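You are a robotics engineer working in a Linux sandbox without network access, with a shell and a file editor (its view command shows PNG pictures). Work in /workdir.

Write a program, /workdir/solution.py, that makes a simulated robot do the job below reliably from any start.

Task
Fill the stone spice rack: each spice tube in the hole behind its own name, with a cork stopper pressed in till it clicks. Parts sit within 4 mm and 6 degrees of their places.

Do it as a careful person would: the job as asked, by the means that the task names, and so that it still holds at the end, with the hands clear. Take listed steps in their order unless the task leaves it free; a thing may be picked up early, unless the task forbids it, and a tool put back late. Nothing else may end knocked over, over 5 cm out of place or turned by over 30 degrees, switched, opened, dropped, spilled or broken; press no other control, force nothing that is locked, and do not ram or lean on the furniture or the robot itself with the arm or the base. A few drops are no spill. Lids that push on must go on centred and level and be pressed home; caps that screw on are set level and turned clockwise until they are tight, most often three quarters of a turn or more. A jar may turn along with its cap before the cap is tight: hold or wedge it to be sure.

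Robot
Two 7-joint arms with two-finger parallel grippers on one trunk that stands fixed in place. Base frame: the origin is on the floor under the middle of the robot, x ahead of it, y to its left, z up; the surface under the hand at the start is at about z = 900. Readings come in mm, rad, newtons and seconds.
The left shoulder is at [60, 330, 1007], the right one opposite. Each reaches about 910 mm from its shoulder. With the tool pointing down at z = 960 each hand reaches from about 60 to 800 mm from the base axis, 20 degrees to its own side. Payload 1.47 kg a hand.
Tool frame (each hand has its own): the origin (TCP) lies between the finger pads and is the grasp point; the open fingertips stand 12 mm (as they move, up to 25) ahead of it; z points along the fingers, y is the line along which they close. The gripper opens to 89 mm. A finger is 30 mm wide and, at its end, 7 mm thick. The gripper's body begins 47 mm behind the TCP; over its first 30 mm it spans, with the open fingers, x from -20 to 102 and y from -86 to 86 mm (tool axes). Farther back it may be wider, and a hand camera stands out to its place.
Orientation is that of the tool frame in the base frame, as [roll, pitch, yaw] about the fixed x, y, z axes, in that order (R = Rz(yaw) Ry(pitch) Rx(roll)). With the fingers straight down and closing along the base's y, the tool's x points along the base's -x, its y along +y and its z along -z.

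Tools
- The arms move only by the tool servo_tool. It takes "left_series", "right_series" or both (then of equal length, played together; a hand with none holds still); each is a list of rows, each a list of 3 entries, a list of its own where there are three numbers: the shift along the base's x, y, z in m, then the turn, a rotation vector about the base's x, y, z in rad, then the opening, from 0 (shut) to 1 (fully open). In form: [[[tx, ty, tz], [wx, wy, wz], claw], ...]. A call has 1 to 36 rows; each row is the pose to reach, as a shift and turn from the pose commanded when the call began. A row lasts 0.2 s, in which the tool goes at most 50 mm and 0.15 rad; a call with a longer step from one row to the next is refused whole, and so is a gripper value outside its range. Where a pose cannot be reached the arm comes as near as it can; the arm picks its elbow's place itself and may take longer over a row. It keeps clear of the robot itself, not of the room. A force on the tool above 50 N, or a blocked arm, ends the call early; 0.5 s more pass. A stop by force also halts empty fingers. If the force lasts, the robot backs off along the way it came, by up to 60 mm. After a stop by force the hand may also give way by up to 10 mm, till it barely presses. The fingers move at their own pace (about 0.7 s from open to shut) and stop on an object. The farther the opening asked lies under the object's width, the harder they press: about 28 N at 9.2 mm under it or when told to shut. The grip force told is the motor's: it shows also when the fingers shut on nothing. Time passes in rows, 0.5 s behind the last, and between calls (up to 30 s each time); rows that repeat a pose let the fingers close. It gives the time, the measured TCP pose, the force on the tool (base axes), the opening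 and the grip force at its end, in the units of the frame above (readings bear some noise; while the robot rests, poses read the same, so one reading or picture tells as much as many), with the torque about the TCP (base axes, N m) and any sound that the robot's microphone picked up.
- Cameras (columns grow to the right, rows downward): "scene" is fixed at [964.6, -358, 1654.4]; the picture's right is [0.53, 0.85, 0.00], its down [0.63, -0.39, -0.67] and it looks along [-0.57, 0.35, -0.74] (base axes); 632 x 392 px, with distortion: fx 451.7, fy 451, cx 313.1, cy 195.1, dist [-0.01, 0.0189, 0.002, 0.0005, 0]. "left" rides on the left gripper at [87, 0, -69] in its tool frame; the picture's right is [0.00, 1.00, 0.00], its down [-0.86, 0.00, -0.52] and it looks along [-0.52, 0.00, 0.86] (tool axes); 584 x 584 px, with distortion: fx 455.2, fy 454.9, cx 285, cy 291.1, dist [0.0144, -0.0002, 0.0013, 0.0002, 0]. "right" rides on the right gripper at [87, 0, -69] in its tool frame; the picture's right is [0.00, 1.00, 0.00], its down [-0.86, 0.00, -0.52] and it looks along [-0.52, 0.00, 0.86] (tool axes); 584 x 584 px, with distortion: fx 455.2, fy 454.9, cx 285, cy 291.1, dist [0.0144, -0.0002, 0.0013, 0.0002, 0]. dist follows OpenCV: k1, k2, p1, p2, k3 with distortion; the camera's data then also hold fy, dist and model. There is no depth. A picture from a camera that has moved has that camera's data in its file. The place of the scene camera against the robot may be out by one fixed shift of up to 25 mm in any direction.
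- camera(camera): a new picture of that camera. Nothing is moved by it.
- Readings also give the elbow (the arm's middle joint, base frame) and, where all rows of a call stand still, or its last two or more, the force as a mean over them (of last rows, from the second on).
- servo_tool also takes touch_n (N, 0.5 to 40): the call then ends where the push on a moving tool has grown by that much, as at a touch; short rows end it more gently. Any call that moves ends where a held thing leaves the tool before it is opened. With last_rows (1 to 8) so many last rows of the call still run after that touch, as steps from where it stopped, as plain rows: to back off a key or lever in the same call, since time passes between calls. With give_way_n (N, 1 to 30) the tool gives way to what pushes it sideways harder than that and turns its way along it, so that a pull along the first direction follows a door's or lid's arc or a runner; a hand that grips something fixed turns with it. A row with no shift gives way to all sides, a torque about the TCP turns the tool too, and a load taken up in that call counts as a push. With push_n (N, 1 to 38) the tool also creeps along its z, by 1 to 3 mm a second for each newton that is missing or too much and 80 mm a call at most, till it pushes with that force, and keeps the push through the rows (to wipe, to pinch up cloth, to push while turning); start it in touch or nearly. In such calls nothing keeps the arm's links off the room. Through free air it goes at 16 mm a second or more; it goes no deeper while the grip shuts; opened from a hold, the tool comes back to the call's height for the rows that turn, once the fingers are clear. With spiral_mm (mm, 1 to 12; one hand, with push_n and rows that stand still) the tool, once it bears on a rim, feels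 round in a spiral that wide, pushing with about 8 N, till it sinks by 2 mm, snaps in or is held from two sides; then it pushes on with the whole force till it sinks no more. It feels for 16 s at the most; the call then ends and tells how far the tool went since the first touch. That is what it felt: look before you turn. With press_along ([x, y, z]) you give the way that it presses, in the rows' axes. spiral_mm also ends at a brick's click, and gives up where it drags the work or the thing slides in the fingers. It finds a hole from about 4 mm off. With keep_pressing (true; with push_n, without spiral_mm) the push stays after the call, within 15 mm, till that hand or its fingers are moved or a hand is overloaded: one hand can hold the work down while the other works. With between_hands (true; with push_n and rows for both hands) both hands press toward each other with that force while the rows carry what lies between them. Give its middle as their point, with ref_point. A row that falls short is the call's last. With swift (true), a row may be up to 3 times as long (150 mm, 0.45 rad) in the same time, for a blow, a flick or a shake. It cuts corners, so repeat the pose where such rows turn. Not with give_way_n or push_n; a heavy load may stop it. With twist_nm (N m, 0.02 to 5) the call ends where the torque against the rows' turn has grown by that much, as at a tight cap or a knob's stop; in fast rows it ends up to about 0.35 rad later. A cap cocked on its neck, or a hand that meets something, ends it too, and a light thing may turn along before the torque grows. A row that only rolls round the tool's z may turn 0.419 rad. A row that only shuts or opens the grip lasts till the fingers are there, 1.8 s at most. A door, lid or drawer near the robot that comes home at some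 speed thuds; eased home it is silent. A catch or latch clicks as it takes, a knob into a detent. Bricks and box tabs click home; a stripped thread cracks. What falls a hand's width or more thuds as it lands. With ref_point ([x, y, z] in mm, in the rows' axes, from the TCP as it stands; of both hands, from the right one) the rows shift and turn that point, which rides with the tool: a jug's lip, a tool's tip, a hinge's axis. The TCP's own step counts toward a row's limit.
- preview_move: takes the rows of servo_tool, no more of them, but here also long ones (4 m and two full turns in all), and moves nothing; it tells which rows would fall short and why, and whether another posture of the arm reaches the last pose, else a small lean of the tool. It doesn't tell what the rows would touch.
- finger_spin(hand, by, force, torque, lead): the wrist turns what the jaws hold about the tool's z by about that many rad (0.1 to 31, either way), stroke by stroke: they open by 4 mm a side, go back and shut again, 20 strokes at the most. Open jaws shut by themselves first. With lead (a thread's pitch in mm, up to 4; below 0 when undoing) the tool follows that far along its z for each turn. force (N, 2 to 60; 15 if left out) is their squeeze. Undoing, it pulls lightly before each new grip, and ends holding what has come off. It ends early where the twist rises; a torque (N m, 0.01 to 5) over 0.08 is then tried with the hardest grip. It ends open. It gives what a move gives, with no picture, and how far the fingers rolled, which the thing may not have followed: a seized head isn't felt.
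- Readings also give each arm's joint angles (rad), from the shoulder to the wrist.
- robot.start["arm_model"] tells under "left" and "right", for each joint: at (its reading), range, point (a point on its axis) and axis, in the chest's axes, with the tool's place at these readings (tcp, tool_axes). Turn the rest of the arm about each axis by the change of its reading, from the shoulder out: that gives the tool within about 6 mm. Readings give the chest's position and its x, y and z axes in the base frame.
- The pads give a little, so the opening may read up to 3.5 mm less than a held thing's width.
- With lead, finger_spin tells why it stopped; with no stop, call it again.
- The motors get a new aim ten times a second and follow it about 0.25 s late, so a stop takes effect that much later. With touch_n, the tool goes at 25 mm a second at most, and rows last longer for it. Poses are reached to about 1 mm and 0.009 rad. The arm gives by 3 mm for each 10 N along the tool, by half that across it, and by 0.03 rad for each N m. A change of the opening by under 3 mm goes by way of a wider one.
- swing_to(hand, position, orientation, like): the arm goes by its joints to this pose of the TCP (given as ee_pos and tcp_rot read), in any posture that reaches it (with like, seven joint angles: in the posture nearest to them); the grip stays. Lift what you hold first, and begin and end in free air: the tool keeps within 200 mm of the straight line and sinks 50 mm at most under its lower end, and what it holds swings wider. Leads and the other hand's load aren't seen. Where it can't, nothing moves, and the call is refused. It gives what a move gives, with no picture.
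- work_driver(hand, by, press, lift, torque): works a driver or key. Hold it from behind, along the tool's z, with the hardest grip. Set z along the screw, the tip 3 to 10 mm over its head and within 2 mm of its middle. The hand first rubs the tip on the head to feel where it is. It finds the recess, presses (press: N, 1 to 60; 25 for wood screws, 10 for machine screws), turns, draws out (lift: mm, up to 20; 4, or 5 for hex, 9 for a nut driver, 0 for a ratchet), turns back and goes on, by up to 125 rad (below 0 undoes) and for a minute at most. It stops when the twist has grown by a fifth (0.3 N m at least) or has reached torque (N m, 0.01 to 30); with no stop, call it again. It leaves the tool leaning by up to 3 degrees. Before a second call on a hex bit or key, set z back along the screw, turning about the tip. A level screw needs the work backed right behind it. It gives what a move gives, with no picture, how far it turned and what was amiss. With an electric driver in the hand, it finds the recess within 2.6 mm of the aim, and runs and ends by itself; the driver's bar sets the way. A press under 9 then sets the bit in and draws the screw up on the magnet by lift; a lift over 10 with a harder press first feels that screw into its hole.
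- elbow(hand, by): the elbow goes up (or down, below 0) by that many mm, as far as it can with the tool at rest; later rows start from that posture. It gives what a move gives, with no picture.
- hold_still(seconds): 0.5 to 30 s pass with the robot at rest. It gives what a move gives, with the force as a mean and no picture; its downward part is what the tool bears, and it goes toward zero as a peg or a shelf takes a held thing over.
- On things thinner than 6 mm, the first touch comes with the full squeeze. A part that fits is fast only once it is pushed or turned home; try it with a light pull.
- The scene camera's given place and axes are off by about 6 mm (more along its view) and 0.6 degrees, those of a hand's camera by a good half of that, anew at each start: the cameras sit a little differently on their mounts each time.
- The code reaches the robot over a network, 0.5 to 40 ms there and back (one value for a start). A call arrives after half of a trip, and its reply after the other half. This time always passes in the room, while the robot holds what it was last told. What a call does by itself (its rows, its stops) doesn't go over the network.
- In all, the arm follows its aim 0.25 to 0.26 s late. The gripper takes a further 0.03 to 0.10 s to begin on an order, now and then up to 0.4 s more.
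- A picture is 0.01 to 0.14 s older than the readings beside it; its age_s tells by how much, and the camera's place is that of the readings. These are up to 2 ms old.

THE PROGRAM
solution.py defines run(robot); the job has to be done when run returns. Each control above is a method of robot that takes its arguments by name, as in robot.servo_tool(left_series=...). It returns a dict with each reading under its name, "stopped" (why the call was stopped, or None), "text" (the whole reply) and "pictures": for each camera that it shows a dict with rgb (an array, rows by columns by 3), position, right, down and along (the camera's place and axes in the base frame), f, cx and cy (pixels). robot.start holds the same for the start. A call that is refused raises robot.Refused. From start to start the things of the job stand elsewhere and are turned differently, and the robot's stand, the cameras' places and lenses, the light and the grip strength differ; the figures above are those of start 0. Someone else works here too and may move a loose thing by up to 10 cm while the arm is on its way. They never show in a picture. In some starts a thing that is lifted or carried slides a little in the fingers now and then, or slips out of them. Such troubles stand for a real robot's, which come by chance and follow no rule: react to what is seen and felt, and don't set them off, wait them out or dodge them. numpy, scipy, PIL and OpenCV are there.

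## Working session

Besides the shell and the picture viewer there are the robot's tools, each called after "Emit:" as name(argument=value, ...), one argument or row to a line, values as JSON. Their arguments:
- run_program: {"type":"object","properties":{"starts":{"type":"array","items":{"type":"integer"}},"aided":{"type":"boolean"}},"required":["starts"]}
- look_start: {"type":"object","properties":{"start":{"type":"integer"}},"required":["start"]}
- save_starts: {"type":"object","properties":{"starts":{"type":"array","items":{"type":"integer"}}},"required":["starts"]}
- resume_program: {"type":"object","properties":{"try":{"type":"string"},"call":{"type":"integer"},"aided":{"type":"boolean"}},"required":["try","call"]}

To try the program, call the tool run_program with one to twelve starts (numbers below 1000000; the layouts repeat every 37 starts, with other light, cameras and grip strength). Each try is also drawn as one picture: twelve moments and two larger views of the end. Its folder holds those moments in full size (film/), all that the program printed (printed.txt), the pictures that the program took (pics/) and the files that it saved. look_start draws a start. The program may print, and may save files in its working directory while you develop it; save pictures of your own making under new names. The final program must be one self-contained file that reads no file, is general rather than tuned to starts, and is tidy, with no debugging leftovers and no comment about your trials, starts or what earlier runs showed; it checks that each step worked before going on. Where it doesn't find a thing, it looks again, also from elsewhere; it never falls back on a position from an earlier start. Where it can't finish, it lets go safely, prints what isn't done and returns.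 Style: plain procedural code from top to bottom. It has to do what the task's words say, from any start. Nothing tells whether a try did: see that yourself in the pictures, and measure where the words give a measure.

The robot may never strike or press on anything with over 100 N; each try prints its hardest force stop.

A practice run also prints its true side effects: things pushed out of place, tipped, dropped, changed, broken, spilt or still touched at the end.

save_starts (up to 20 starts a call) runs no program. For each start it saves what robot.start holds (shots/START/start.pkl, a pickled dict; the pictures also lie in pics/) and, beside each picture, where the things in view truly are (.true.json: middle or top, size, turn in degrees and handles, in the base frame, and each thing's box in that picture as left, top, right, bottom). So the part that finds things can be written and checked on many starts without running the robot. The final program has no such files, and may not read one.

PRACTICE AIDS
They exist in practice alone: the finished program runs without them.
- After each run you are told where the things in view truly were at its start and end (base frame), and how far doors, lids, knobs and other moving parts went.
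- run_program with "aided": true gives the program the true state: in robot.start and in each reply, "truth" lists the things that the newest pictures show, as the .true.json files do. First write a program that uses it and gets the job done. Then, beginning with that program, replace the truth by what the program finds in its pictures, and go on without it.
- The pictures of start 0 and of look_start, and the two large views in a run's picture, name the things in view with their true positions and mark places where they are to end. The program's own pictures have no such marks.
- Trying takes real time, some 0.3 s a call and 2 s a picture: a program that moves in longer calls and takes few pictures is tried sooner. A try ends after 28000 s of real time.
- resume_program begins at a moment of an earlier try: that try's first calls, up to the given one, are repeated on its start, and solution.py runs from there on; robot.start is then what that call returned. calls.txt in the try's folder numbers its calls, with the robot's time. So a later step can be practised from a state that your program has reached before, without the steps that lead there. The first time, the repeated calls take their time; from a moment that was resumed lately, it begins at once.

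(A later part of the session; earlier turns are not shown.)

```bash
cd /workdir; cat src/60_handling.py src/70_job.py
```

```text
# ---------------------------------------------------------------- handling the parts


def refit(view, thing, slack):
    """The foot of a thing that the view shows within this distance of its known place, or None."""
    radius, _, top, _ = thing["part"]["band"]
    grid = level_grid(thing["foot"], slack + radius + 6, 0.8, thing["foot"][2] + top)
    score = ring_map([view], grid, radius) * (np.linalg.norm((grid - thing["foot"])[..., :2], axis=-1) < slack)
    starts = [thing["foot"]] + [place - top * UP for place in peaks(score, grid, 0.2, 3, 2)]
    foot, share = max((fit_standing([view], thing["part"]["band"], start) for start in starts), key=lambda fit: fit[1])
    log("refit", thing.get("name"), foot - thing["foot"], round(share, 2))
    clear = share > (0.45 if thing["part"] is TUBE else 0.55)
    return foot if clear and np.linalg.norm(foot - thing["foot"]) < slack else None


def is_that_tube(job, view, tube):
    """Whether the label and the spice in view may be those of this tube."""
    names = [other["name"] for other in standing(job, TUBE)]
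    costs = name_costs(view, tube["foot"], [other["foot"] for other in standing(job, TUBE) if other is not tube], names)
    log("is_that_tube", costs[names.index(tube["name"])] - costs.min())
    return costs[names.index(tube["name"])] < costs.min() + 9


def close_on(job, hand, thing, place, axes, askew=False):
    """Goes down to this pose and shuts the fingers on the part, which is wider if it is taken askew."""
    part = thing["part"]
    reach(job, hand, way_up(hand, place, axes, hand_pose(job, hand)[0][2])[-2::-1], axes, step=5, touch_n=4)
    set_gap(job, hand, 0)
    if not -4 < finger_gap(job, hand) - 2 * part["radius"] < (9 if askew else 2):
        set_gap(job, hand, max(part["open"], finger_gap(job, hand) + 6))
        lose(job, thing, "the fingers did not close on the part")


def take(job, hand, thing, tilt, heading):
    """Grips a standing part from above and lifts it."""
    part, axes = thing["part"], tool_axes(heading, tilt)
    grip = axes @ foot_in_tool(part, tilt)
    job["gap"][hand], job["trying"] = part["open"], (thing["foot"], heading)
    travel(job, hand, thing["foot"] - grip, axes)
    for above in (55,) if part is TUBE else (150, 55):
        reach(job, hand, way_up(hand, thing["foot"] - grip + above * UP, axes, hand_pose(job, hand)[0][2])[::-1],
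              axes, touch_n=4)
        view = look(job, hand)
        if above > 100:
            note_corks(job, view, thing["foot"], 130)
        foot = refit(view, thing, 6 if part is TUBE else 12)
        if foot is None or (part is TUBE and not is_that_tube(job, view, thing)):
            lose(job, thing, "a part is no longer where it was")
        thing["foot"] = foot
        record(job, thing)
        log_truth(job, thing.get("name", "cork"), foot)
    close_on(job, hand, thing, foot - grip, axes)
    note_hold(job, hand, thing, look(job, hand))
    rise(job, hand)


def foot_to(job, hand, foot, heading):
    """The TCP's place and axes that have the held part upright with its foot here."""
    axes = tool_axes(heading, held_tilt(job, hand))
    return foot - axes @ job["held"][hand]["foot"], axes


def come_down(job, hand, foot, heading):
    place, axes = foot_to(job, hand, foot, heading)
    path = way_up(hand, place, axes, safe_height(job, hand))[::-1]
    travel(job, hand, path[0], axes)
    reach(job, hand, path, axes, touch_n=4)


def hover_over_hole(job, hand, hole):
    """Brings the held part just over its hole, looking at the rack and at the part on the way; gives the heading."""
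    part = job["held"][hand]["part"]
    for _ in range(5):
        goal, tilt = hole_place(job["rack"], hole, part["seat"]), held_tilt(job, hand)
        heading = putting_heading(job, hand, goal, obstacles(job, in_hole(job, TUBE, hole)))
        if heading is None:
            raise Setback("the hand can't get to the hole with this grip")
        job["trying"] = (goal, heading)
        aim = on_body(job["rack"], 0.7 * HOLES[hole] - (0, 15), RACK_TOP) - 25 * flat(heading)
        view = look_at(job, hand, aim, safe_height(job, hand), heading)
        see_held(job, hand, view)
        if check_rack(job, view) is None:
            find_rack(job, hand)
        if np.linalg.norm(hole_place(job["rack"], hole, goal[2]) - goal) > 5 or abs(held_tilt(job, hand) - tilt) > 0.06:
            continue
        come_down(job, hand, hole_place(job["rack"], hole, mouth_height(part) + 18), heading)
        view = look(job, hand)
        see_held(job, hand, view)
        if check_rack(job, view, trust=3.0) is not None or not shows_rack(job, view):
            log_truth(job, "rack", job["rack"])
            return heading
    raise Setback("the rack could not be made out from close by")


def mouth_height(part):
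    """The height of the opening that a part goes into."""
    return RACK_TOP if part is TUBE else HOLE_FLOOR + TUBE["height"]


def foot_height(job, hand):
    return held_pose(job, hand)[0][2]


def lower(job, hand, z, force):
    """Lowers the held part straight down until its foot is at this height or it meets this force; tells if it did."""
    way = z - foot_height(job, hand)
    shifts = np.linspace(0, way, min(int(abs(way) / 2.5), 35) + 2)[1:, None] * UP
    reply = play(job, hand, shifts, 0 * shifts, touch_n=force)
    check_hold(job, hand)
    log("lower", round(foot_height(job, hand), 1))
    return bool(reply["stopped"])


def feel_for_opening(job, hand):
    stay(job, hand, push_n=8, spiral_mm=5, press_along=[0, 0, -1])
    check_hold(job, hand)
    log("spiral", round(foot_height(job, hand), 1))


def touch_down(job, hand, hole, heading):
    """Lowers the held part onto its opening.

    A tube that lands beside its hole may have turned in the fingers, which hardly shows from above: it is tried
    again as if it leaned a little one way or the other.
    """
    held = job["held"][hand]
    part, seen, mouth = held["part"], (held["foot"], held["axis"]), mouth_height(held["part"])
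    for lean in (0, 0.04, -0.04, 0.08, -0.08, 0) if part is TUBE else (0,):
        held["foot"], held["axis"] = Rotation.from_rotvec((0, lean, 0)).apply(seen)
        over = hole_place(job["rack"], hole, mouth + 6) + DEV_MISS()
        reach(job, hand, *foot_to(job, hand, over, heading), settle=2, touch_n=4)
        lower(job, hand, part["seat"] - 6, 3)
        if foot_height(job, hand) < mouth - 1:
            return


def insert(job, hand, hole, heading):
    """Puts the held part into its opening, feeling for it if need be. Tells whether it went home."""
    part = job["held"][hand]["part"]
    mouth, job["clicked"] = mouth_height(part), False
    touch_down(job, hand, hole, heading)
    if foot_height(job, hand) > mouth - 8 and not job["clicked"]:
        feel_for_opening(job, hand)
    for force in part["pushes"]:
        high = foot_height(job, hand) - part["seat"]
        if high < mouth - 8 - part["seat"] and (high > 2.5 if part is TUBE else force == 7 or not job["clicked"]):
            lower(job, hand, part["seat"] - min(force, 14), force)
    high = foot_height(job, hand) - part["seat"]
    return -9 < high < 8 if part is TUBE else job["clicked"]


def let_go(job, hand, foot, hole):
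    held = job["held"][hand]
    set_gap(job, hand, max(held["part"]["loose"], finger_gap(job, hand) + 5))
    job["held"][hand] = None
    held["thing"].update(foot=foot, hole=hole)
    rise(job, hand)


def is_seated(job, hand, thing):
    """Whether a look from beside the row shows the part upright in its place."""
    aside = 75 * flat(job["rack"][2] + np.pi / 2)
    aside *= np.sign(aside @ (SHOULDERS[hand] - thing["foot"]) + 1e-9)
    for side in (1, -1, 1):
        view = look_at(job, hand, thing["foot"] + side * aside, FREE_HEIGHT, attitude(hand_pose(job, hand)[1])[0])
        moved = check_rack(job, view) is None
        foot, share = fit_standing([view], thing["part"]["band"], thing["foot"])
        log("is_seated", foot - thing["foot"], round(share, 2))
        if share > 0.6 and np.linalg.norm(foot - thing["foot"]) < 2.4:
            return True
        if moved:
            find_rack(job, hand)
    return False


def seat(job, hand, hole):
    """Seats the held tube in this hole, or presses the held cork into the tube there."""
    thing = job["held"][hand]["thing"]
    for _ in range(3):
        if insert(job, hand, hole, hover_over_hole(job, hand, hole)):
            let_go(job, hand, hole_place(job["rack"], hole, thing["part"]["seat"]), hole)
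            if not is_seated(job, hand, thing):
                lose(job, thing, "a part does not sit where it was put")
            return
        job["balked"].append(job["trying"])
        rise(job, hand)
    set_down(job, hand, free_spots(job))
    if thing["part"] is CORK and not is_seated(job, hand, in_hole(job, TUBE, hole)):
        lose(job, in_hole(job, TUBE, hole), "a tube is not in its hole")
    lose(job, thing, "a part would not go in")


def set_down(job, hand, spots):
    """Puts the held part on the table at the first of the spots that the hand can get to.

    A touch that comes too early is taken for the table only if it comes at the same height at another spot.
    """
    touches = []
    for spot in spots:
        heading = putting_heading(job, hand, spot, obstacles(job))
        if heading is None:
            continue
        job["trying"] = (spot, heading)
        come_down(job, hand, spot + 60 * UP, heading)
        if "skin" in job["held"][hand]:
            see_held(job, hand, look(job, hand))
        clear = move(job, hand, *foot_to(job, hand, spot + 14 * UP, heading), step=5, touch_n=4)
        check_hold(job, hand)
        if not clear or lower(job, hand, TABLE - 25, 3):
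            height = foot_height(job, hand)
            if height < TABLE + 8 or any(abs(height - touch) < 3 for touch in touches):
                let_go(job, hand, at_height(held_pose(job, hand)[0], TABLE), None)
                return
            touches.append(height)
        rise(job, hand)
    raise Setback("there is no place to put the part down")


def turn_up(job, thing, foot, axis, plan):
    """Takes a fallen part, turns it toward upright and puts it down. Tells whether it was turned all the way."""
    part, (hand, heading, tilt, turn, along) = thing["part"], plan
    middle, axes = foot + along * axis, tool_axes(heading, tilt)
    grip, lean, up = low_grip(middle[2] - TABLE, tilt), np.arccos(axis[2]) - abs(turn), UP @ tool_axes(0, tilt + turn)
    thing["foot"], job["gap"][hand], job["trying"] = middle, part["open"] + 10, (middle, heading)
    travel(job, hand, middle - axes @ grip, axes)
    close_on(job, hand, thing, middle - axes @ grip, axes, askew=not turn)
    depths = [(along - end) * np.cos(lean) + radius * np.sin(lean)
              for radius, *ends, _ in pieces(thing) for end in ends]
    fingertips = ((grip - hand_points(2 * part["radius"])) @ up).max() + 1
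    job["held"][hand] = {"thing": thing, "part": part, "foot": grip - max(*depths, fingertips) * up, "axis": up}
    spots = free_spots(job)
    if not turn:
        spine = grip + np.outer(np.linspace(-8, part["height"] + 8, 12) - along, axis @ axes)
        job["held"][hand].update(lying=axis @ axes, outline=[spine + (0, side, 0) for side in (-22, 0, 22)])
        spots.sort(key=lambda spot: putting_costs(job, hand, spot, obstacles(job)).min())
    set_down(job, hand, spots)
    return lean < 0.1


def press_cork(job, hand, foot):
    """Feels with the shut fingertips whether a cork sits on the tube here, and presses it home. Tells if one does."""
    top = foot + CORK["height"] * UP
    choices = [tool_axes(bearing(hand, foot), tilt) for tilt in TILTS[2:]]
    axes = min(choices, key=lambda choice: max(stretch(hand, top + 70 * UP, choice[:, 2]), ARM_SPAN - 15))
    place, job["gap"][hand] = top - axes @ FINGER_EDGE, 0
    travel(job, hand, place, axes)
    for force in (7, 12, 12, 20, 20, 20):
        reach(job, hand, place + 22 * UP, axes, step=10, touch_n=4)
        move(job, hand, place - 10 * UP, step=2.5, touch_n=force)
        high = hand_pose(job, hand)[0][2] - place[2]
        log("press_cork", force, high)
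        if high < -4 or (high < 2.5 and force > 7):
            break
    rise(job, hand)
    job["gap"][hand] = CORK["open"]
    return abs(high) < 4


def found_in_rack(job, thing):
    """Whether a missing part has dropped into its place: a tube into its hole, a cork onto a tube near its loss."""
    part = thing["part"]
    holes = [job["names"].index(thing["name"])] if part is TUBE else [
        tube["hole"] for tube in racked(job) if not in_hole(job, CORK, tube["hole"])
        and not (job["lost"] and np.linalg.norm((tube["foot"] - job["lost"]["foot"])[:2]) > 35)]
    for hole in holes:
        thing.update(foot=hole_place(job["rack"], hole, part["seat"]), hole=hole)
        hand = hand_for(thing["foot"], job["working"] or "right")
        if (part is TUBE or press_cork(job, hand, thing["foot"])) and is_seated(job, hand, thing):
            record(job, thing)
            return True
    return False


def recover(job, thing):
    """Searches for a part that is missing and stands it up if it has fallen."""
    part, name = thing["part"], thing.get("name")
    if name not in job["lying"] and found_in_rack(job, thing):
        return
    last_place = job["lost"]["foot"] if job["lost"] else at_height(job["rack"], TABLE)
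    thing.update(foot=job["lying"].pop(name, [last_place])[0], hole=None)
    for tries_left in range(5, -1, -1):
        pose = find_fallen(job, thing, thing["foot"])
        if pose is None:
            return
        foot, axis = pose
        if axis[2] > 0.9:
            record(job, {**thing, "foot": foot})
            return
        plans = (turning_plans(part, low_grips(job, part, foot + part["grip"] * axis), axis)
                 or shifting_plans(job, part, foot, axis))
        if not plans or not tries_left:
            job["lying"][name] = [foot + along * axis for along in np.arange(7, part["height"], 13)]
            return
        if turn_up(job, thing, foot, axis, cheapest(plans)) and part is TUBE:
            record(job, thing)
            find_tubes(job)
            return
# ---------------------------------------------------------------- the job


def take_stock(job):
    """Empties the hands, finds the rack and the parts, and stands up any that have fallen."""
    hand = job["working"] or "left"
    find_rack(job, other_hand(hand) if job["held"][hand] else hand)
    for hand in ("right", "left"):
        if not job["mount"][hand].any():
            calibrate(job, hand)
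        if job["held"][hand]:
            set_down(job, hand, free_spots(job))
    if empty_holes(job):
        find_tubes(job)
    if not job["lost"]:
        find_corks(job)
    for thing in missing(job):
        recover(job, thing)
    job["lost"] = None


def next_plan(job):
    """The plan for the next part and the hole it is meant for: the tubes come first, then the corks."""
    thing = in_the_way(job)
    if thing:
        return plan_aside(job, thing), None
    for part in (TUBE, CORK):
        holes = [hole for hole in range(7) if fitting(job, part, hole)]
        if holes:
            hole = next_hole(job, part, holes)
            return plan_step(job, fitting(job, part, hole), hole), hole
    raise Setback("a part is missing")


def do_next(job):
    (tilt, heading, thing, hand, spot), hole = next_plan(job)
    take(job, hand, thing, tilt, heading)
    if spot is None:
        seat(job, hand, hole)
    else:
        set_down(job, hand, [spot] + free_spots(job))


def note_setback(job, trouble):
    """Reports a setback; the way in which the hand last came at something is avoided from now on."""
    print("Setback:", trouble)
    log("SETBACK", trouble)
    job["balked"] += [job["trying"]] if job["trying"] else []
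    job["trying"] = None


def withdraw(job, hand):
    """Puts down what the hand still holds, at last on whatever lies under it, and takes the hand clear."""
    for choosy in (True, True, False, False):
        try:
            if job["held"][hand] and choosy:
                set_down(job, hand, free_spots(job))
            elif job["held"][hand]:
                lower(job, hand, TABLE - 25, 3)
                let_go(job, hand, held_pose(job, hand)[0], None)
            park(job, hand)
            return
        except (Setback, job["robot"].Refused) as trouble:
            note_setback(job, trouble)


def left_to_do(job):
    if not job["names"]:
        return ["the rack was not found"]
    return [f"the {name} tube is not " + ("corked" if in_hole(job, TUBE, hole) else "in the rack")
            for hole, name in enumerate(job["names"]) if not in_hole(job, CORK, hole)]


def run(robot):
    job = {"robot": robot, "now": dict(robot.start), "working": None, "clicked": False,
           "gap": dict.fromkeys(SHOULDERS, FULL_GAP), "held": dict.fromkeys(SHOULDERS),
           "mount": dict.fromkeys(SHOULDERS, np.zeros(6)), "rack": None, "names": None, "things": [], "lost": None,
           "lying": {}, "sockets": [], "pots": [], "plants": [], "extent": np.zeros((0, 2)), "trying": None,
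           "balked": []}
    note_plants(job, make_view(robot.start["pictures"]["scene"]))
    for hand in ("right", "left"):
        unfold(job, hand)
    sure, most, setbacks = False, 0, 0
    for _ in range(MOST_STEPS):
        if not left_to_do(job) or setbacks >= MOST_SETBACKS:
            break
        try:
            if not sure:
                take_stock(job)
            sure = True
            do_next(job)
            job["trying"] = None
        except (Setback, robot.Refused) as trouble:
            note_setback(job, trouble)
            sure, setbacks = False, setbacks + 1
        if len(racked(job)) > most:
            most, setbacks = len(racked(job)), 0
    for hand in SHOULDERS:
        withdraw(job, hand)
    print("Not done: " + "; ".join(left_to_do(job)) if left_to_do(job) else "The rack is filled and corked.")
```

```bash
cd /workdir; cat src/50_planning.py dev/devlog.py
```

```text
# ---------------------------------------------------------------- choosing how to hold the hand


def box_points(low, high, spacing):
    """Points on the faces of a box."""
    lines = [np.linspace(a, b, int((b - a) / spacing) + 2) for a, b in zip(low, high)]
    points = np.array(list(itertools.product(*lines)))
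    return points[((points == low) | (points == high)).any(1)]


def hand_points(gap):
    finger = np.vstack([box_points(low, high, 7) for low, high in finger_boxes(gap)])
    return np.vstack([finger, finger * [1, -1, 1]] + [box_points(low, high, 14) for low, high in HAND_BOXES])


def obstacles(job, *left_out):
    """What stands on the table as upright cylinders: x, y, radius, top."""
    things = [thing for thing in standing(job) if all(thing is not other for other in left_out)]
    posts = [(*thing["foot"][:2], thing["part"]["radius"], thing["foot"][2] + thing["part"]["height"])
             for thing in things]
    posts += [(*on_body(job["rack"], (x, y), 0)[:2], radius, RACK_TOP) for x, y, radius in RACK_DISCS]
    posts += [(*place[:2], 17, TABLE + 30) for place in lying_places(job)]
    return np.array(posts + [(*socket[:2], 50, CARRIER_TOP) for socket in job["sockets"]])


def clearance(points, place, headings, posts):
    """For each heading, the least distance to the posts of points that are given relative to a place at heading 0."""
    heights, spokes = points[:, 2] + place[2], points[:, 0] + 1j * points[:, 1]
    least = np.full(len(headings), 50.0)
    for x, y, radius, top in posts:
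        offset = complex(x - place[0], y - place[1])
        near = (heights < top + 15) & (np.abs(np.abs(spokes) - abs(offset)) < radius + 15)
        if near.any():
            aside = np.abs(spokes[near] - offset * np.exp(-1j * headings)[:, None]) - radius
            least = np.minimum(least, np.maximum(aside, heights[near] - top).min(1))
    return least


def foot_in_tool(part, tilt):
    """Where the foot of an upright part lies in the tool frame when it is gripped at this tilt."""
    return np.array([-part["grip"] * np.sin(tilt), 0, part["ahead"] + part["grip"] * np.cos(tilt)])


def heading_costs(job, hand, foot, grip, tilt, points, posts):
    """How awkward each heading is for a hand that has a part's foot here (grip: that foot in the tool frame)."""
    axes = Rotation.from_rotvec(HEADINGS[:, None] * UP).as_matrix() @ tool_axes(0, tilt)
    places, pointing = foot - axes @ grip, axes[:, :, 2]
    span = np.maximum(stretch(hand, places, pointing), stretch(hand, places + 45 * UP, pointing))
    wrists = places - WRIST_BEHIND * pointing
    twist = np.abs(wrap(HEADINGS - bearing(hand, wrists.T)))
    outward = np.abs(wrists[:, 1]) - max(abs(SHOULDERS[hand][1]) + 70, abs(foot[1]) + 40)
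    folded = 330 - np.linalg.norm((wrists - SHOULDERS[hand]) * [1, 1, 0.7], axis=1)
    cost = ((np.maximum(span - 585, 0) / 40) ** 2 + (twist / 1.5) ** 2 * (0.5 + 2 * np.sin(tilt) ** 2)
            + (np.maximum(outward, 0) / 30) ** 2 + (np.maximum(folded, 0) / 50) ** 2)
    parked = PARKING[other_hand(hand)]
    cost += (np.maximum(240 - np.linalg.norm((places - parked)[:, :2], axis=1), 0) / 40) ** 2
    for place, heading in job["balked"]:
        cost += 3 * (np.linalg.norm(place - foot) < 20) * np.exp(-((HEADINGS - heading) / 0.25) ** 2)
    able = (span < ARM_SPAN) & (twist < 2.3) & (outward < 80)
    if able.any():
        points = (points - grip) @ tool_axes(0, tilt).T
        room = clearance(points, foot, HEADINGS[able], posts)
        cost[able] += np.where(room > 1.5, 4 * np.maximum(1 - room / 9, 0) ** 2, np.inf)
        for margin, softness in ((5, 4), (POT_HANDLE, 25)):
            room = clearance(points, foot, HEADINGS[able], bulky_things(job, margin))
            cost[able] += (np.clip(12 - room, 0, 6 * softness) / softness) ** 2
    return np.where(able, cost, np.inf)


def grip_costs(job, hand, part, foot, gap, posts):
    """The cost of each tilt (rows) and heading (columns) for a grip on a part that stands here."""
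    points = hand_points(gap)
    return np.array([heading_costs(job, hand, foot, foot_in_tool(part, tilt), tilt, points, posts) for tilt in TILTS])


def best_carry(picking, placing):
    """Cost, tilt and taking heading of the best way between two grips; the tilt stays the same on the way."""
    total = picking.min(1) + placing.min(1) + ((TILTS - np.radians(27)) / np.radians(20)) ** 2
    return total.min(), TILTS[total.argmin()], HEADINGS[picking[total.argmin()].argmin()]


def taking_costs(job, hand, thing):
    return grip_costs(job, hand, thing["part"], thing["foot"], thing["part"]["open"], obstacles(job, thing))


def seating_costs(job, hand, part, hole):
    posts = obstacles(job, in_hole(job, TUBE, hole))
    return grip_costs(job, hand, part, hole_place(job["rack"], hole, part["seat"]), part["loose"], posts)


def fitting(job, part, hole):
    """The loose parts of this kind that may go to this hole now."""
    if in_hole(job, part, hole) or (part is CORK and not in_hole(job, TUBE, hole)):
        return []
    return [thing for thing in loose(job, part) if part is CORK or thing["name"] == job["names"][hole]]


def as_if_seated(job, seats):
    """The job as it will stand once these seats (kind of part and hole) are taken."""
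    more = [{"part": part, "hole": hole, "foot": hole_place(job["rack"], hole, part["seat"])} for part, hole in seats]
    return {**job, "things": job["things"] + more}


def as_if_gone(job, things):
    return {**job, "things": [thing for thing in job["things"] if all(thing is not gone for gone in things)]}


def next_hole(job, part, holes):
    """The one of these holes to fill next: the row is filled from the end that leaves the hands the most room."""
    totals = []
    for sequence in (holes, holes[::-1]):
        total = 0
        for k, hole in enumerate(sequence):
            later = as_if_seated(job, [(part, before) for before in sequence[:k]])
            total += min(20, *(best_carry(0 * TILTS[:, None], seating_costs(later, hand, part, hole))[0]
                               + 4 * ((hand == "left") != (part is TUBE)) for hand in SHOULDERS))
        totals.append((total, sequence[0]))
    log("next_hole", totals)
    return min(totals)[1]


def when_done(job):
    return as_if_seated(job, [(part, hole) for part in (TUBE, CORK) for hole in range(7)
                              if not in_hole(job, part, hole)])


def awkwardness(job, thing):
    return min(taking_costs(job, hand, thing).min() for hand in SHOULDERS)


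def in_the_way(job):
    """A cork that the filled rack would hem in, or the tube beside a cork that is hemmed in already, or None."""
    for cork in loose(job, CORK):
        gaps = [np.linalg.norm(hole_place(job["rack"], hole, TABLE) - cork["foot"]) for hole in range(7)]
        later = awkwardness(when_done(job), cork) if min(gaps) < 130 else 0
        if later > 6:
            now = awkwardness(job, cork)
            log("in_the_way", cork["foot"], now, later)
            if now < later - 2:
                return cork
            uncorked = [tube for tube in racked(job) if not in_hole(job, CORK, tube["hole"])]
            if np.isinf(now) and uncorked and np.isfinite(awkwardness(as_if_gone(job, uncorked), cork)):
                return min(uncorked, key=lambda tube: gaps[tube["hole"]])
    return None


def depth_inside(job, places):
    """How far these places lie inside the part of the table on which the things of the job have been seen."""
    job["extent"] = cv2.convexHull(np.float32(np.vstack([job["extent"], obstacles(job)[:, :2]])))[:, 0]
    return np.array([cv2.pointPolygonTest(job["extent"], (x, y), True) for x, y, _ in places])


def free_spots(job, *left_out):
    """Places on the table, among the things on it and well clear of them; those between the hands come first."""
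    posts = np.vstack([obstacles(job, *left_out)] + bulky_things(job, POT_HANDLE))
    grid = level_grid((560, 0), 400, 10, TABLE).reshape(-1, 3)
    inside = depth_inside(job, grid)
    room = (np.linalg.norm(grid[:, None, :2] - posts[:, :2], axis=2) - posts[:, 2]).min(1)
    farthest = np.max([np.linalg.norm(grid - shoulder, axis=1) for shoulder in SHOULDERS.values()], 0)
    worth = np.minimum(room, 75) + 0.6 * np.minimum(inside, 45) - 0.2 * farthest
    return peaks(np.where((room > 30) & (inside > 0), worth, -np.inf), grid, -1e3, 60, 6)


def cheapest(plans):
    """The best of these plans, each of which begins with its cost, without that cost."""
    best = min(plans, key=lambda plan: plan[0], default=[np.inf])
    log("plan", [x.get("name", "cork") if isinstance(x, dict) else np.round(x, 2) if isinstance(x, float) else x for x in best])
    if np.isinf(best[0]):
        raise Setback("no hand can get there")
    return best[1:]


def plan_step(job, things, hole):
    """How to get one of the things on toward the hole: tilt, heading, thing, hand and a spot on the table or None.

    The way leads over a spot on the table where the hand that takes the thing can't seat it well with that grip.
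    """
    part = things[0]["part"]
    seating = {hand: seating_costs(job, hand, part, hole) for hand in SHOULDERS}
    taking = [(thing, hand, taking_costs(job, hand, thing)) for thing in things for hand in SHOULDERS]
    plans = [(*best_carry(picking + (hand != job["working"]), seating[hand]), thing, hand, None)
             for thing, hand, picking in taking]
    if min(plan[0] for plan in plans) > 6:
        thing, hand, picking = min(taking, key=lambda option: option[2].min())
        for spot in free_spots(job, thing):
            there = {side: grip_costs(job, side, part, spot, part["open"], obstacles(job, thing)) for side in SHOULDERS}
            onward = min(best_carry(there[side], seating[side])[0] for side in SHOULDERS)
            cost, tilt, heading = best_carry(picking, there[hand])
            plans.append((cost + onward + 4, tilt, heading, thing, hand, spot))
    return cheapest(plans)


def plan_aside(job, thing):
    """Like plan_step, to a spot on the table where the thing stays easy to take."""
    part, posts, plans = thing["part"], obstacles(when_done(job), thing), []
    for hand in SHOULDERS:
        picking = taking_costs(job, hand, thing)
        plans += [(*best_carry(picking, grip_costs(job, hand, part, spot, part["open"], posts)), thing, hand, spot)
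                  for spot in free_spots(job, thing)]
    return cheapest(plans)


def low_grip(height, tilt):
    """Where in the tool frame a point at this height over the table lies when the fingertips just clear the table."""
    room, slant = height - 2, abs(np.sin(tilt)) + 1e-6
    overlap = max((room - 15 * slant) / np.cos(tilt), 3)
    aside = np.clip(15 - (room - overlap * np.cos(tilt)) / slant, 0, 15)
    return np.array([-np.sign(tilt) * aside, 0, 25 - overlap])


def low_grips(job, part, middle):
    """For each hand and tilt, the cost of each heading for a grip on a fallen part at this point."""
    points, posts = hand_points(part["open"] + 10), obstacles(job)
    return [(hand, tilt, heading_costs(job, hand, middle, low_grip(middle[2] - TABLE, tilt), tilt, points, posts))
            for hand, tilt in itertools.product(SHOULDERS, np.radians(np.arange(-24, 58, 3)))]


def cost_at(costs, heading):
    return costs[np.abs(HEADINGS - heading).argmin()] if abs(heading) < HEADINGS[-1] else np.inf


def turning_plans(part, grips, axis):
    """Those of the low grips that can turn a part up: cost, hand, heading, tilt, its change, distance from the foot.

    A part that is upside down gets a quarter turn; a cork that lies level is turned until it will settle upright.
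    """
    lean, plans = np.arccos(np.clip(axis[2], -1, 1)), []
    for (hand, tilt, costs), sense in itertools.product(grips, (1, -1)):
        turn = sense * (1.4 if lean > 3 else lean if part is TUBE else min(lean, 1.27))
        if part["tilts"][0] < tilt + turn < part["tilts"][1]:
            heading = np.arctan2(sense * axis[1], sense * axis[0]) if lean < 3 else HEADINGS[costs.argmin()]
            plans.append((cost_at(costs, heading), hand, heading, tilt, turn))
    return [(cost + abs(tilt - 0.3) + abs(tilt + turn - 0.3), hand, heading, tilt, turn, part["grip"])
            for cost, hand, heading, tilt, turn in plans if cost < 8]


def shifting_plans(job, part, foot, axis):
    """Like turning_plans, for a grip at or near the middle by which the part is only laid elsewhere."""
    plans = []
    for off_middle in (0,) if part is CORK else (0, -20, 20, -35, 35):
        along = part["height"] / 2 + off_middle
        for hand, tilt, costs in low_grips(job, part, foot + along * axis):
            ways = [(np.arctan2(sense * axis[1], sense * axis[0]), abs(off_middle) / 10) for sense in (1, -1)]
            ways += [(HEADINGS[costs.argmin()], 10)] * (part is CORK)
            plans += [(cost_at(costs, heading) + abs(tilt - 0.3) + more, hand, heading, tilt, 0.0, along)
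                      for heading, more in ways if cost_at(costs, heading) < 8]
    return plans


def held_tilt(job, hand, otherwise=LOOK_TILT):
    """The tilt at which the held part is upright; for an empty hand, the other tilt given."""
    held = job["held"][hand]
    return np.arctan2(held["axis"][0], -held["axis"][2]) if held else otherwise


def putting_costs(job, hand, foot, posts):
    """How awkward each heading is for putting the held part down here, and for turning it up later if it will lie."""
    held, tilt = job["held"][hand], held_tilt(job, hand)
    points = np.vstack([hand_points(held["part"]["loose"]), *held.get("outline", [])])
    costs = heading_costs(job, hand, foot, held["foot"], tilt, points, posts)
    if "lying" in held:
        grips = low_grips(job, held["part"], foot + held["part"]["radius"] * UP)
        later = [turning_plans(held["part"], grips, tool_axes(heading, tilt) @ held["lying"]) for heading in HEADINGS]
        costs += [min((plan[0] for plan in plans), default=30) for plans in later]
    return costs


def putting_heading(job, hand, foot, posts):
    """The best heading to bring the held part's foot down here with a clear way in, or None."""
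    held, tilt = job["held"][hand], held_tilt(job, hand)
    points, ring = hand_points(held["part"]["loose"]), held["part"]["radius"] * flat_ring(16)
    costs = putting_costs(job, hand, foot, posts)
    for k in np.argsort(costs)[:np.isfinite(costs).sum()]:
        axes = tool_axes(HEADINGS[k], tilt)
        body = np.vstack([points @ axes.T, axes @ held["foot"] + ring])
        path = way_up(hand, foot - axes @ held["foot"] + 45 * UP, axes, safe_height(job, hand))
        if all(clearance(body, place, np.zeros(1), posts)[0] > 1.5 for place in path):
            log("putting", round(costs[k], 1), np.degrees([tilt, HEADINGS[k]]))
            return HEADINGS[k]
    return None


import pickle as _pk, time as _tm
np.set_printoptions(suppress=True, precision=2, linewidth=220, legacy="1.25")
_LOG = open("log.txt", "w"); _N = {"pic": 0, "call": 0, "truth": {}}
_RNG = np.random.default_rng(5)
def log(*a): print(*a, file=_LOG, flush=True)
def _truth(r):
    if r.get("truth"): _N["truth"] = r["truth"]
def log_reply(job, control, arguments, r):
    _N["call"] += 1
    hand = arguments.get("hand") or ("left" if "left_series" in arguments else "right")
    p, R = hand_pose(job, hand)
    ex = [l for l in r["text"].split("\n") if not l.startswith(("left_", "right_", "chest", "time_s", "left joints", "right joints"))]
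    opt = {k: v for k, v in arguments.items() if k in ("touch_n", "push_n", "by")}
    log(f"  #{_N['call']} t{r['time_s']} {control[:5]} {hand[0]}", opt or "", p, np.degrees(attitude(R)).round(1), "F", r[hand + "_ft_force"], "g", r[hand + "_finger_gap"],
        "el", np.round(r[hand + "_elbow"]).astype(int), "q", np.round(r[hand + "_joint angles"], 2), ex or "")
def log_picture(job, hand, picture):
    _N["pic"] += 1; _N["call"] += 1
    _pk.dump({k: v for k, v in job.items() if k != "robot"} | {"hand": hand, "pic": {k: v for k, v in picture.items() if k != "rgb"}, "now": {k: v for k, v in job["now"].items() if k != "pictures"}, "truth": _N["truth"]}, open(f"j{_N['pic']:03d}.pkl", "wb"))
    log("  PIC", _N["pic"], hand, "cpu", round(_tm.process_time()))
def log_truth(job, name, places, more=""):
    T = [t for t in _N["truth"] if (name in t["name"])]
    if not T: return
    if name == "rack": log("TRUTH rack", places[:2] - T[0]["centre"][:2], round(np.degrees(wrap(places[2] - np.radians(T[0]["yaw"]))), 1)); return
    for p in np.reshape(places, (-1, 3)):
        t = min(T, key=lambda t: np.linalg.norm(p[:2] - t["centre"][:2])); log("TRUTH", name, p, p[:2] - t["centre"][:2], more)
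def DEV_MISS():
    m = MISS * flat(_RNG.uniform(0, 7))
    if MISS: log("DEV_MISS", m)
    return m
MISS = 0
_run = run
def run(robot):
    cam = robot.camera
    def camera(**k):
        r = cam(**k); _truth(r); return r
    robot.camera = camera
    _run(robot)
def log_held(job, hand):
    f, a = held_pose(job, hand); part = job["held"][hand]["part"]; c = f + a * part["height"] / 2
    T = [t for t in _N["truth"] if t["name"].endswith(("tube", "stopper"))]
    if T:
        t = min(T, key=lambda t: np.linalg.norm(c - t["centre"])); e = t["centre"] - c
        log("TRUTH held", e, t["tilt"], "BIG" if np.abs(e).max() > 2.2 or t["tilt"] > 3 else "")

def log_fallen(job, thing, pose):
    c = pose[0] + pose[1] * thing["part"]["height"] / 2
    T = [t for t in _N["truth"] if t["name"].endswith(("tube", "stopper"))]
    t = min(T, key=lambda t: np.linalg.norm(c - t["centre"])) if T else None
    log("FALLEN", thing.get("name", "cork"), c, pose[1], t and (t["name"], t["centre"], t["yaw"], t["tilt"]))
DROPS = ()
_take = take
def take(job, hand, thing, tilt, heading):
    _take(job, hand, thing, tilt, heading)
    _N["takes"] = _N.get("takes", 0) + 1
    if _N["takes"] in DROPS:
        rng = np.random.default_rng(int(thing["foot"][0]))
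        p, R = hand_pose(job, hand)
        if thing["part"] is TUBE:
            s = free_spots(job)[rng.integers(2)]; travel(job, hand, s, tool_axes(bearing(hand, s), tilt))
        else:
            move(job, hand, p - UP * rng.uniform(60, 130), touch_n=4)
        d = flat(rng.uniform(0, 7)) * rng.uniform(0, 15) + UP * rng.uniform(0, 10)
        order(job, "servo_tool", **{hand + "_series": [[(d * (i + 1) / 1000).tolist(), [0, 0, 0], 0.0 if i < 1 else 0.5] for i in range(4)]})
        move(job, hand, hand_pose(job, hand)[0] + 30 * UP); stay(job, hand)
        log("DROPPED", thing.get("name", "cork"), hand_pose(job, hand)[0])
        check_hold(job, hand)
LETGO = ()
_insert = insert
def insert(job, hand, hole, heading):
    _N["ins"] = _N.get("ins", 0) + 1
    if _N["ins"] in LETGO:
        part = job["held"][hand]["part"]; up = (20, 16, 18)[LETGO.index(_N["ins"]) % 3]
        reach(job, hand, *foot_to(job, hand, hole_place(job["rack"], hole, mouth_height(part) + up) + 3 * flat(_RNG.uniform(0, 7)), heading), settle=2, touch_n=4)
        order(job, "servo_tool", **{hand + "_series": [[[0, 0, 0], [0, 0, 0], 0.42]] * 3})
        order(job, "servo_tool", **{hand + "_series": [[[0, 0, 0.03], [0, 0, 0], 0.42]] * 2})
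        stay(job, hand); log("LETGO", up); check_hold(job, hand)
    if LEAN and job["held"][hand]["part"] is TUBE:
        h = job["held"][hand]; a = _RNG.uniform(0.03, LEAN) * _RNG.choice([-1, 1]); log("DEV_LEAN", round(a, 3))
        h["foot"], h["axis"] = Rotation.from_rotvec((0, a, 0)).apply((h["foot"], h["axis"]))
    return _insert(job, hand, hole, heading)
LEAN = 0
```

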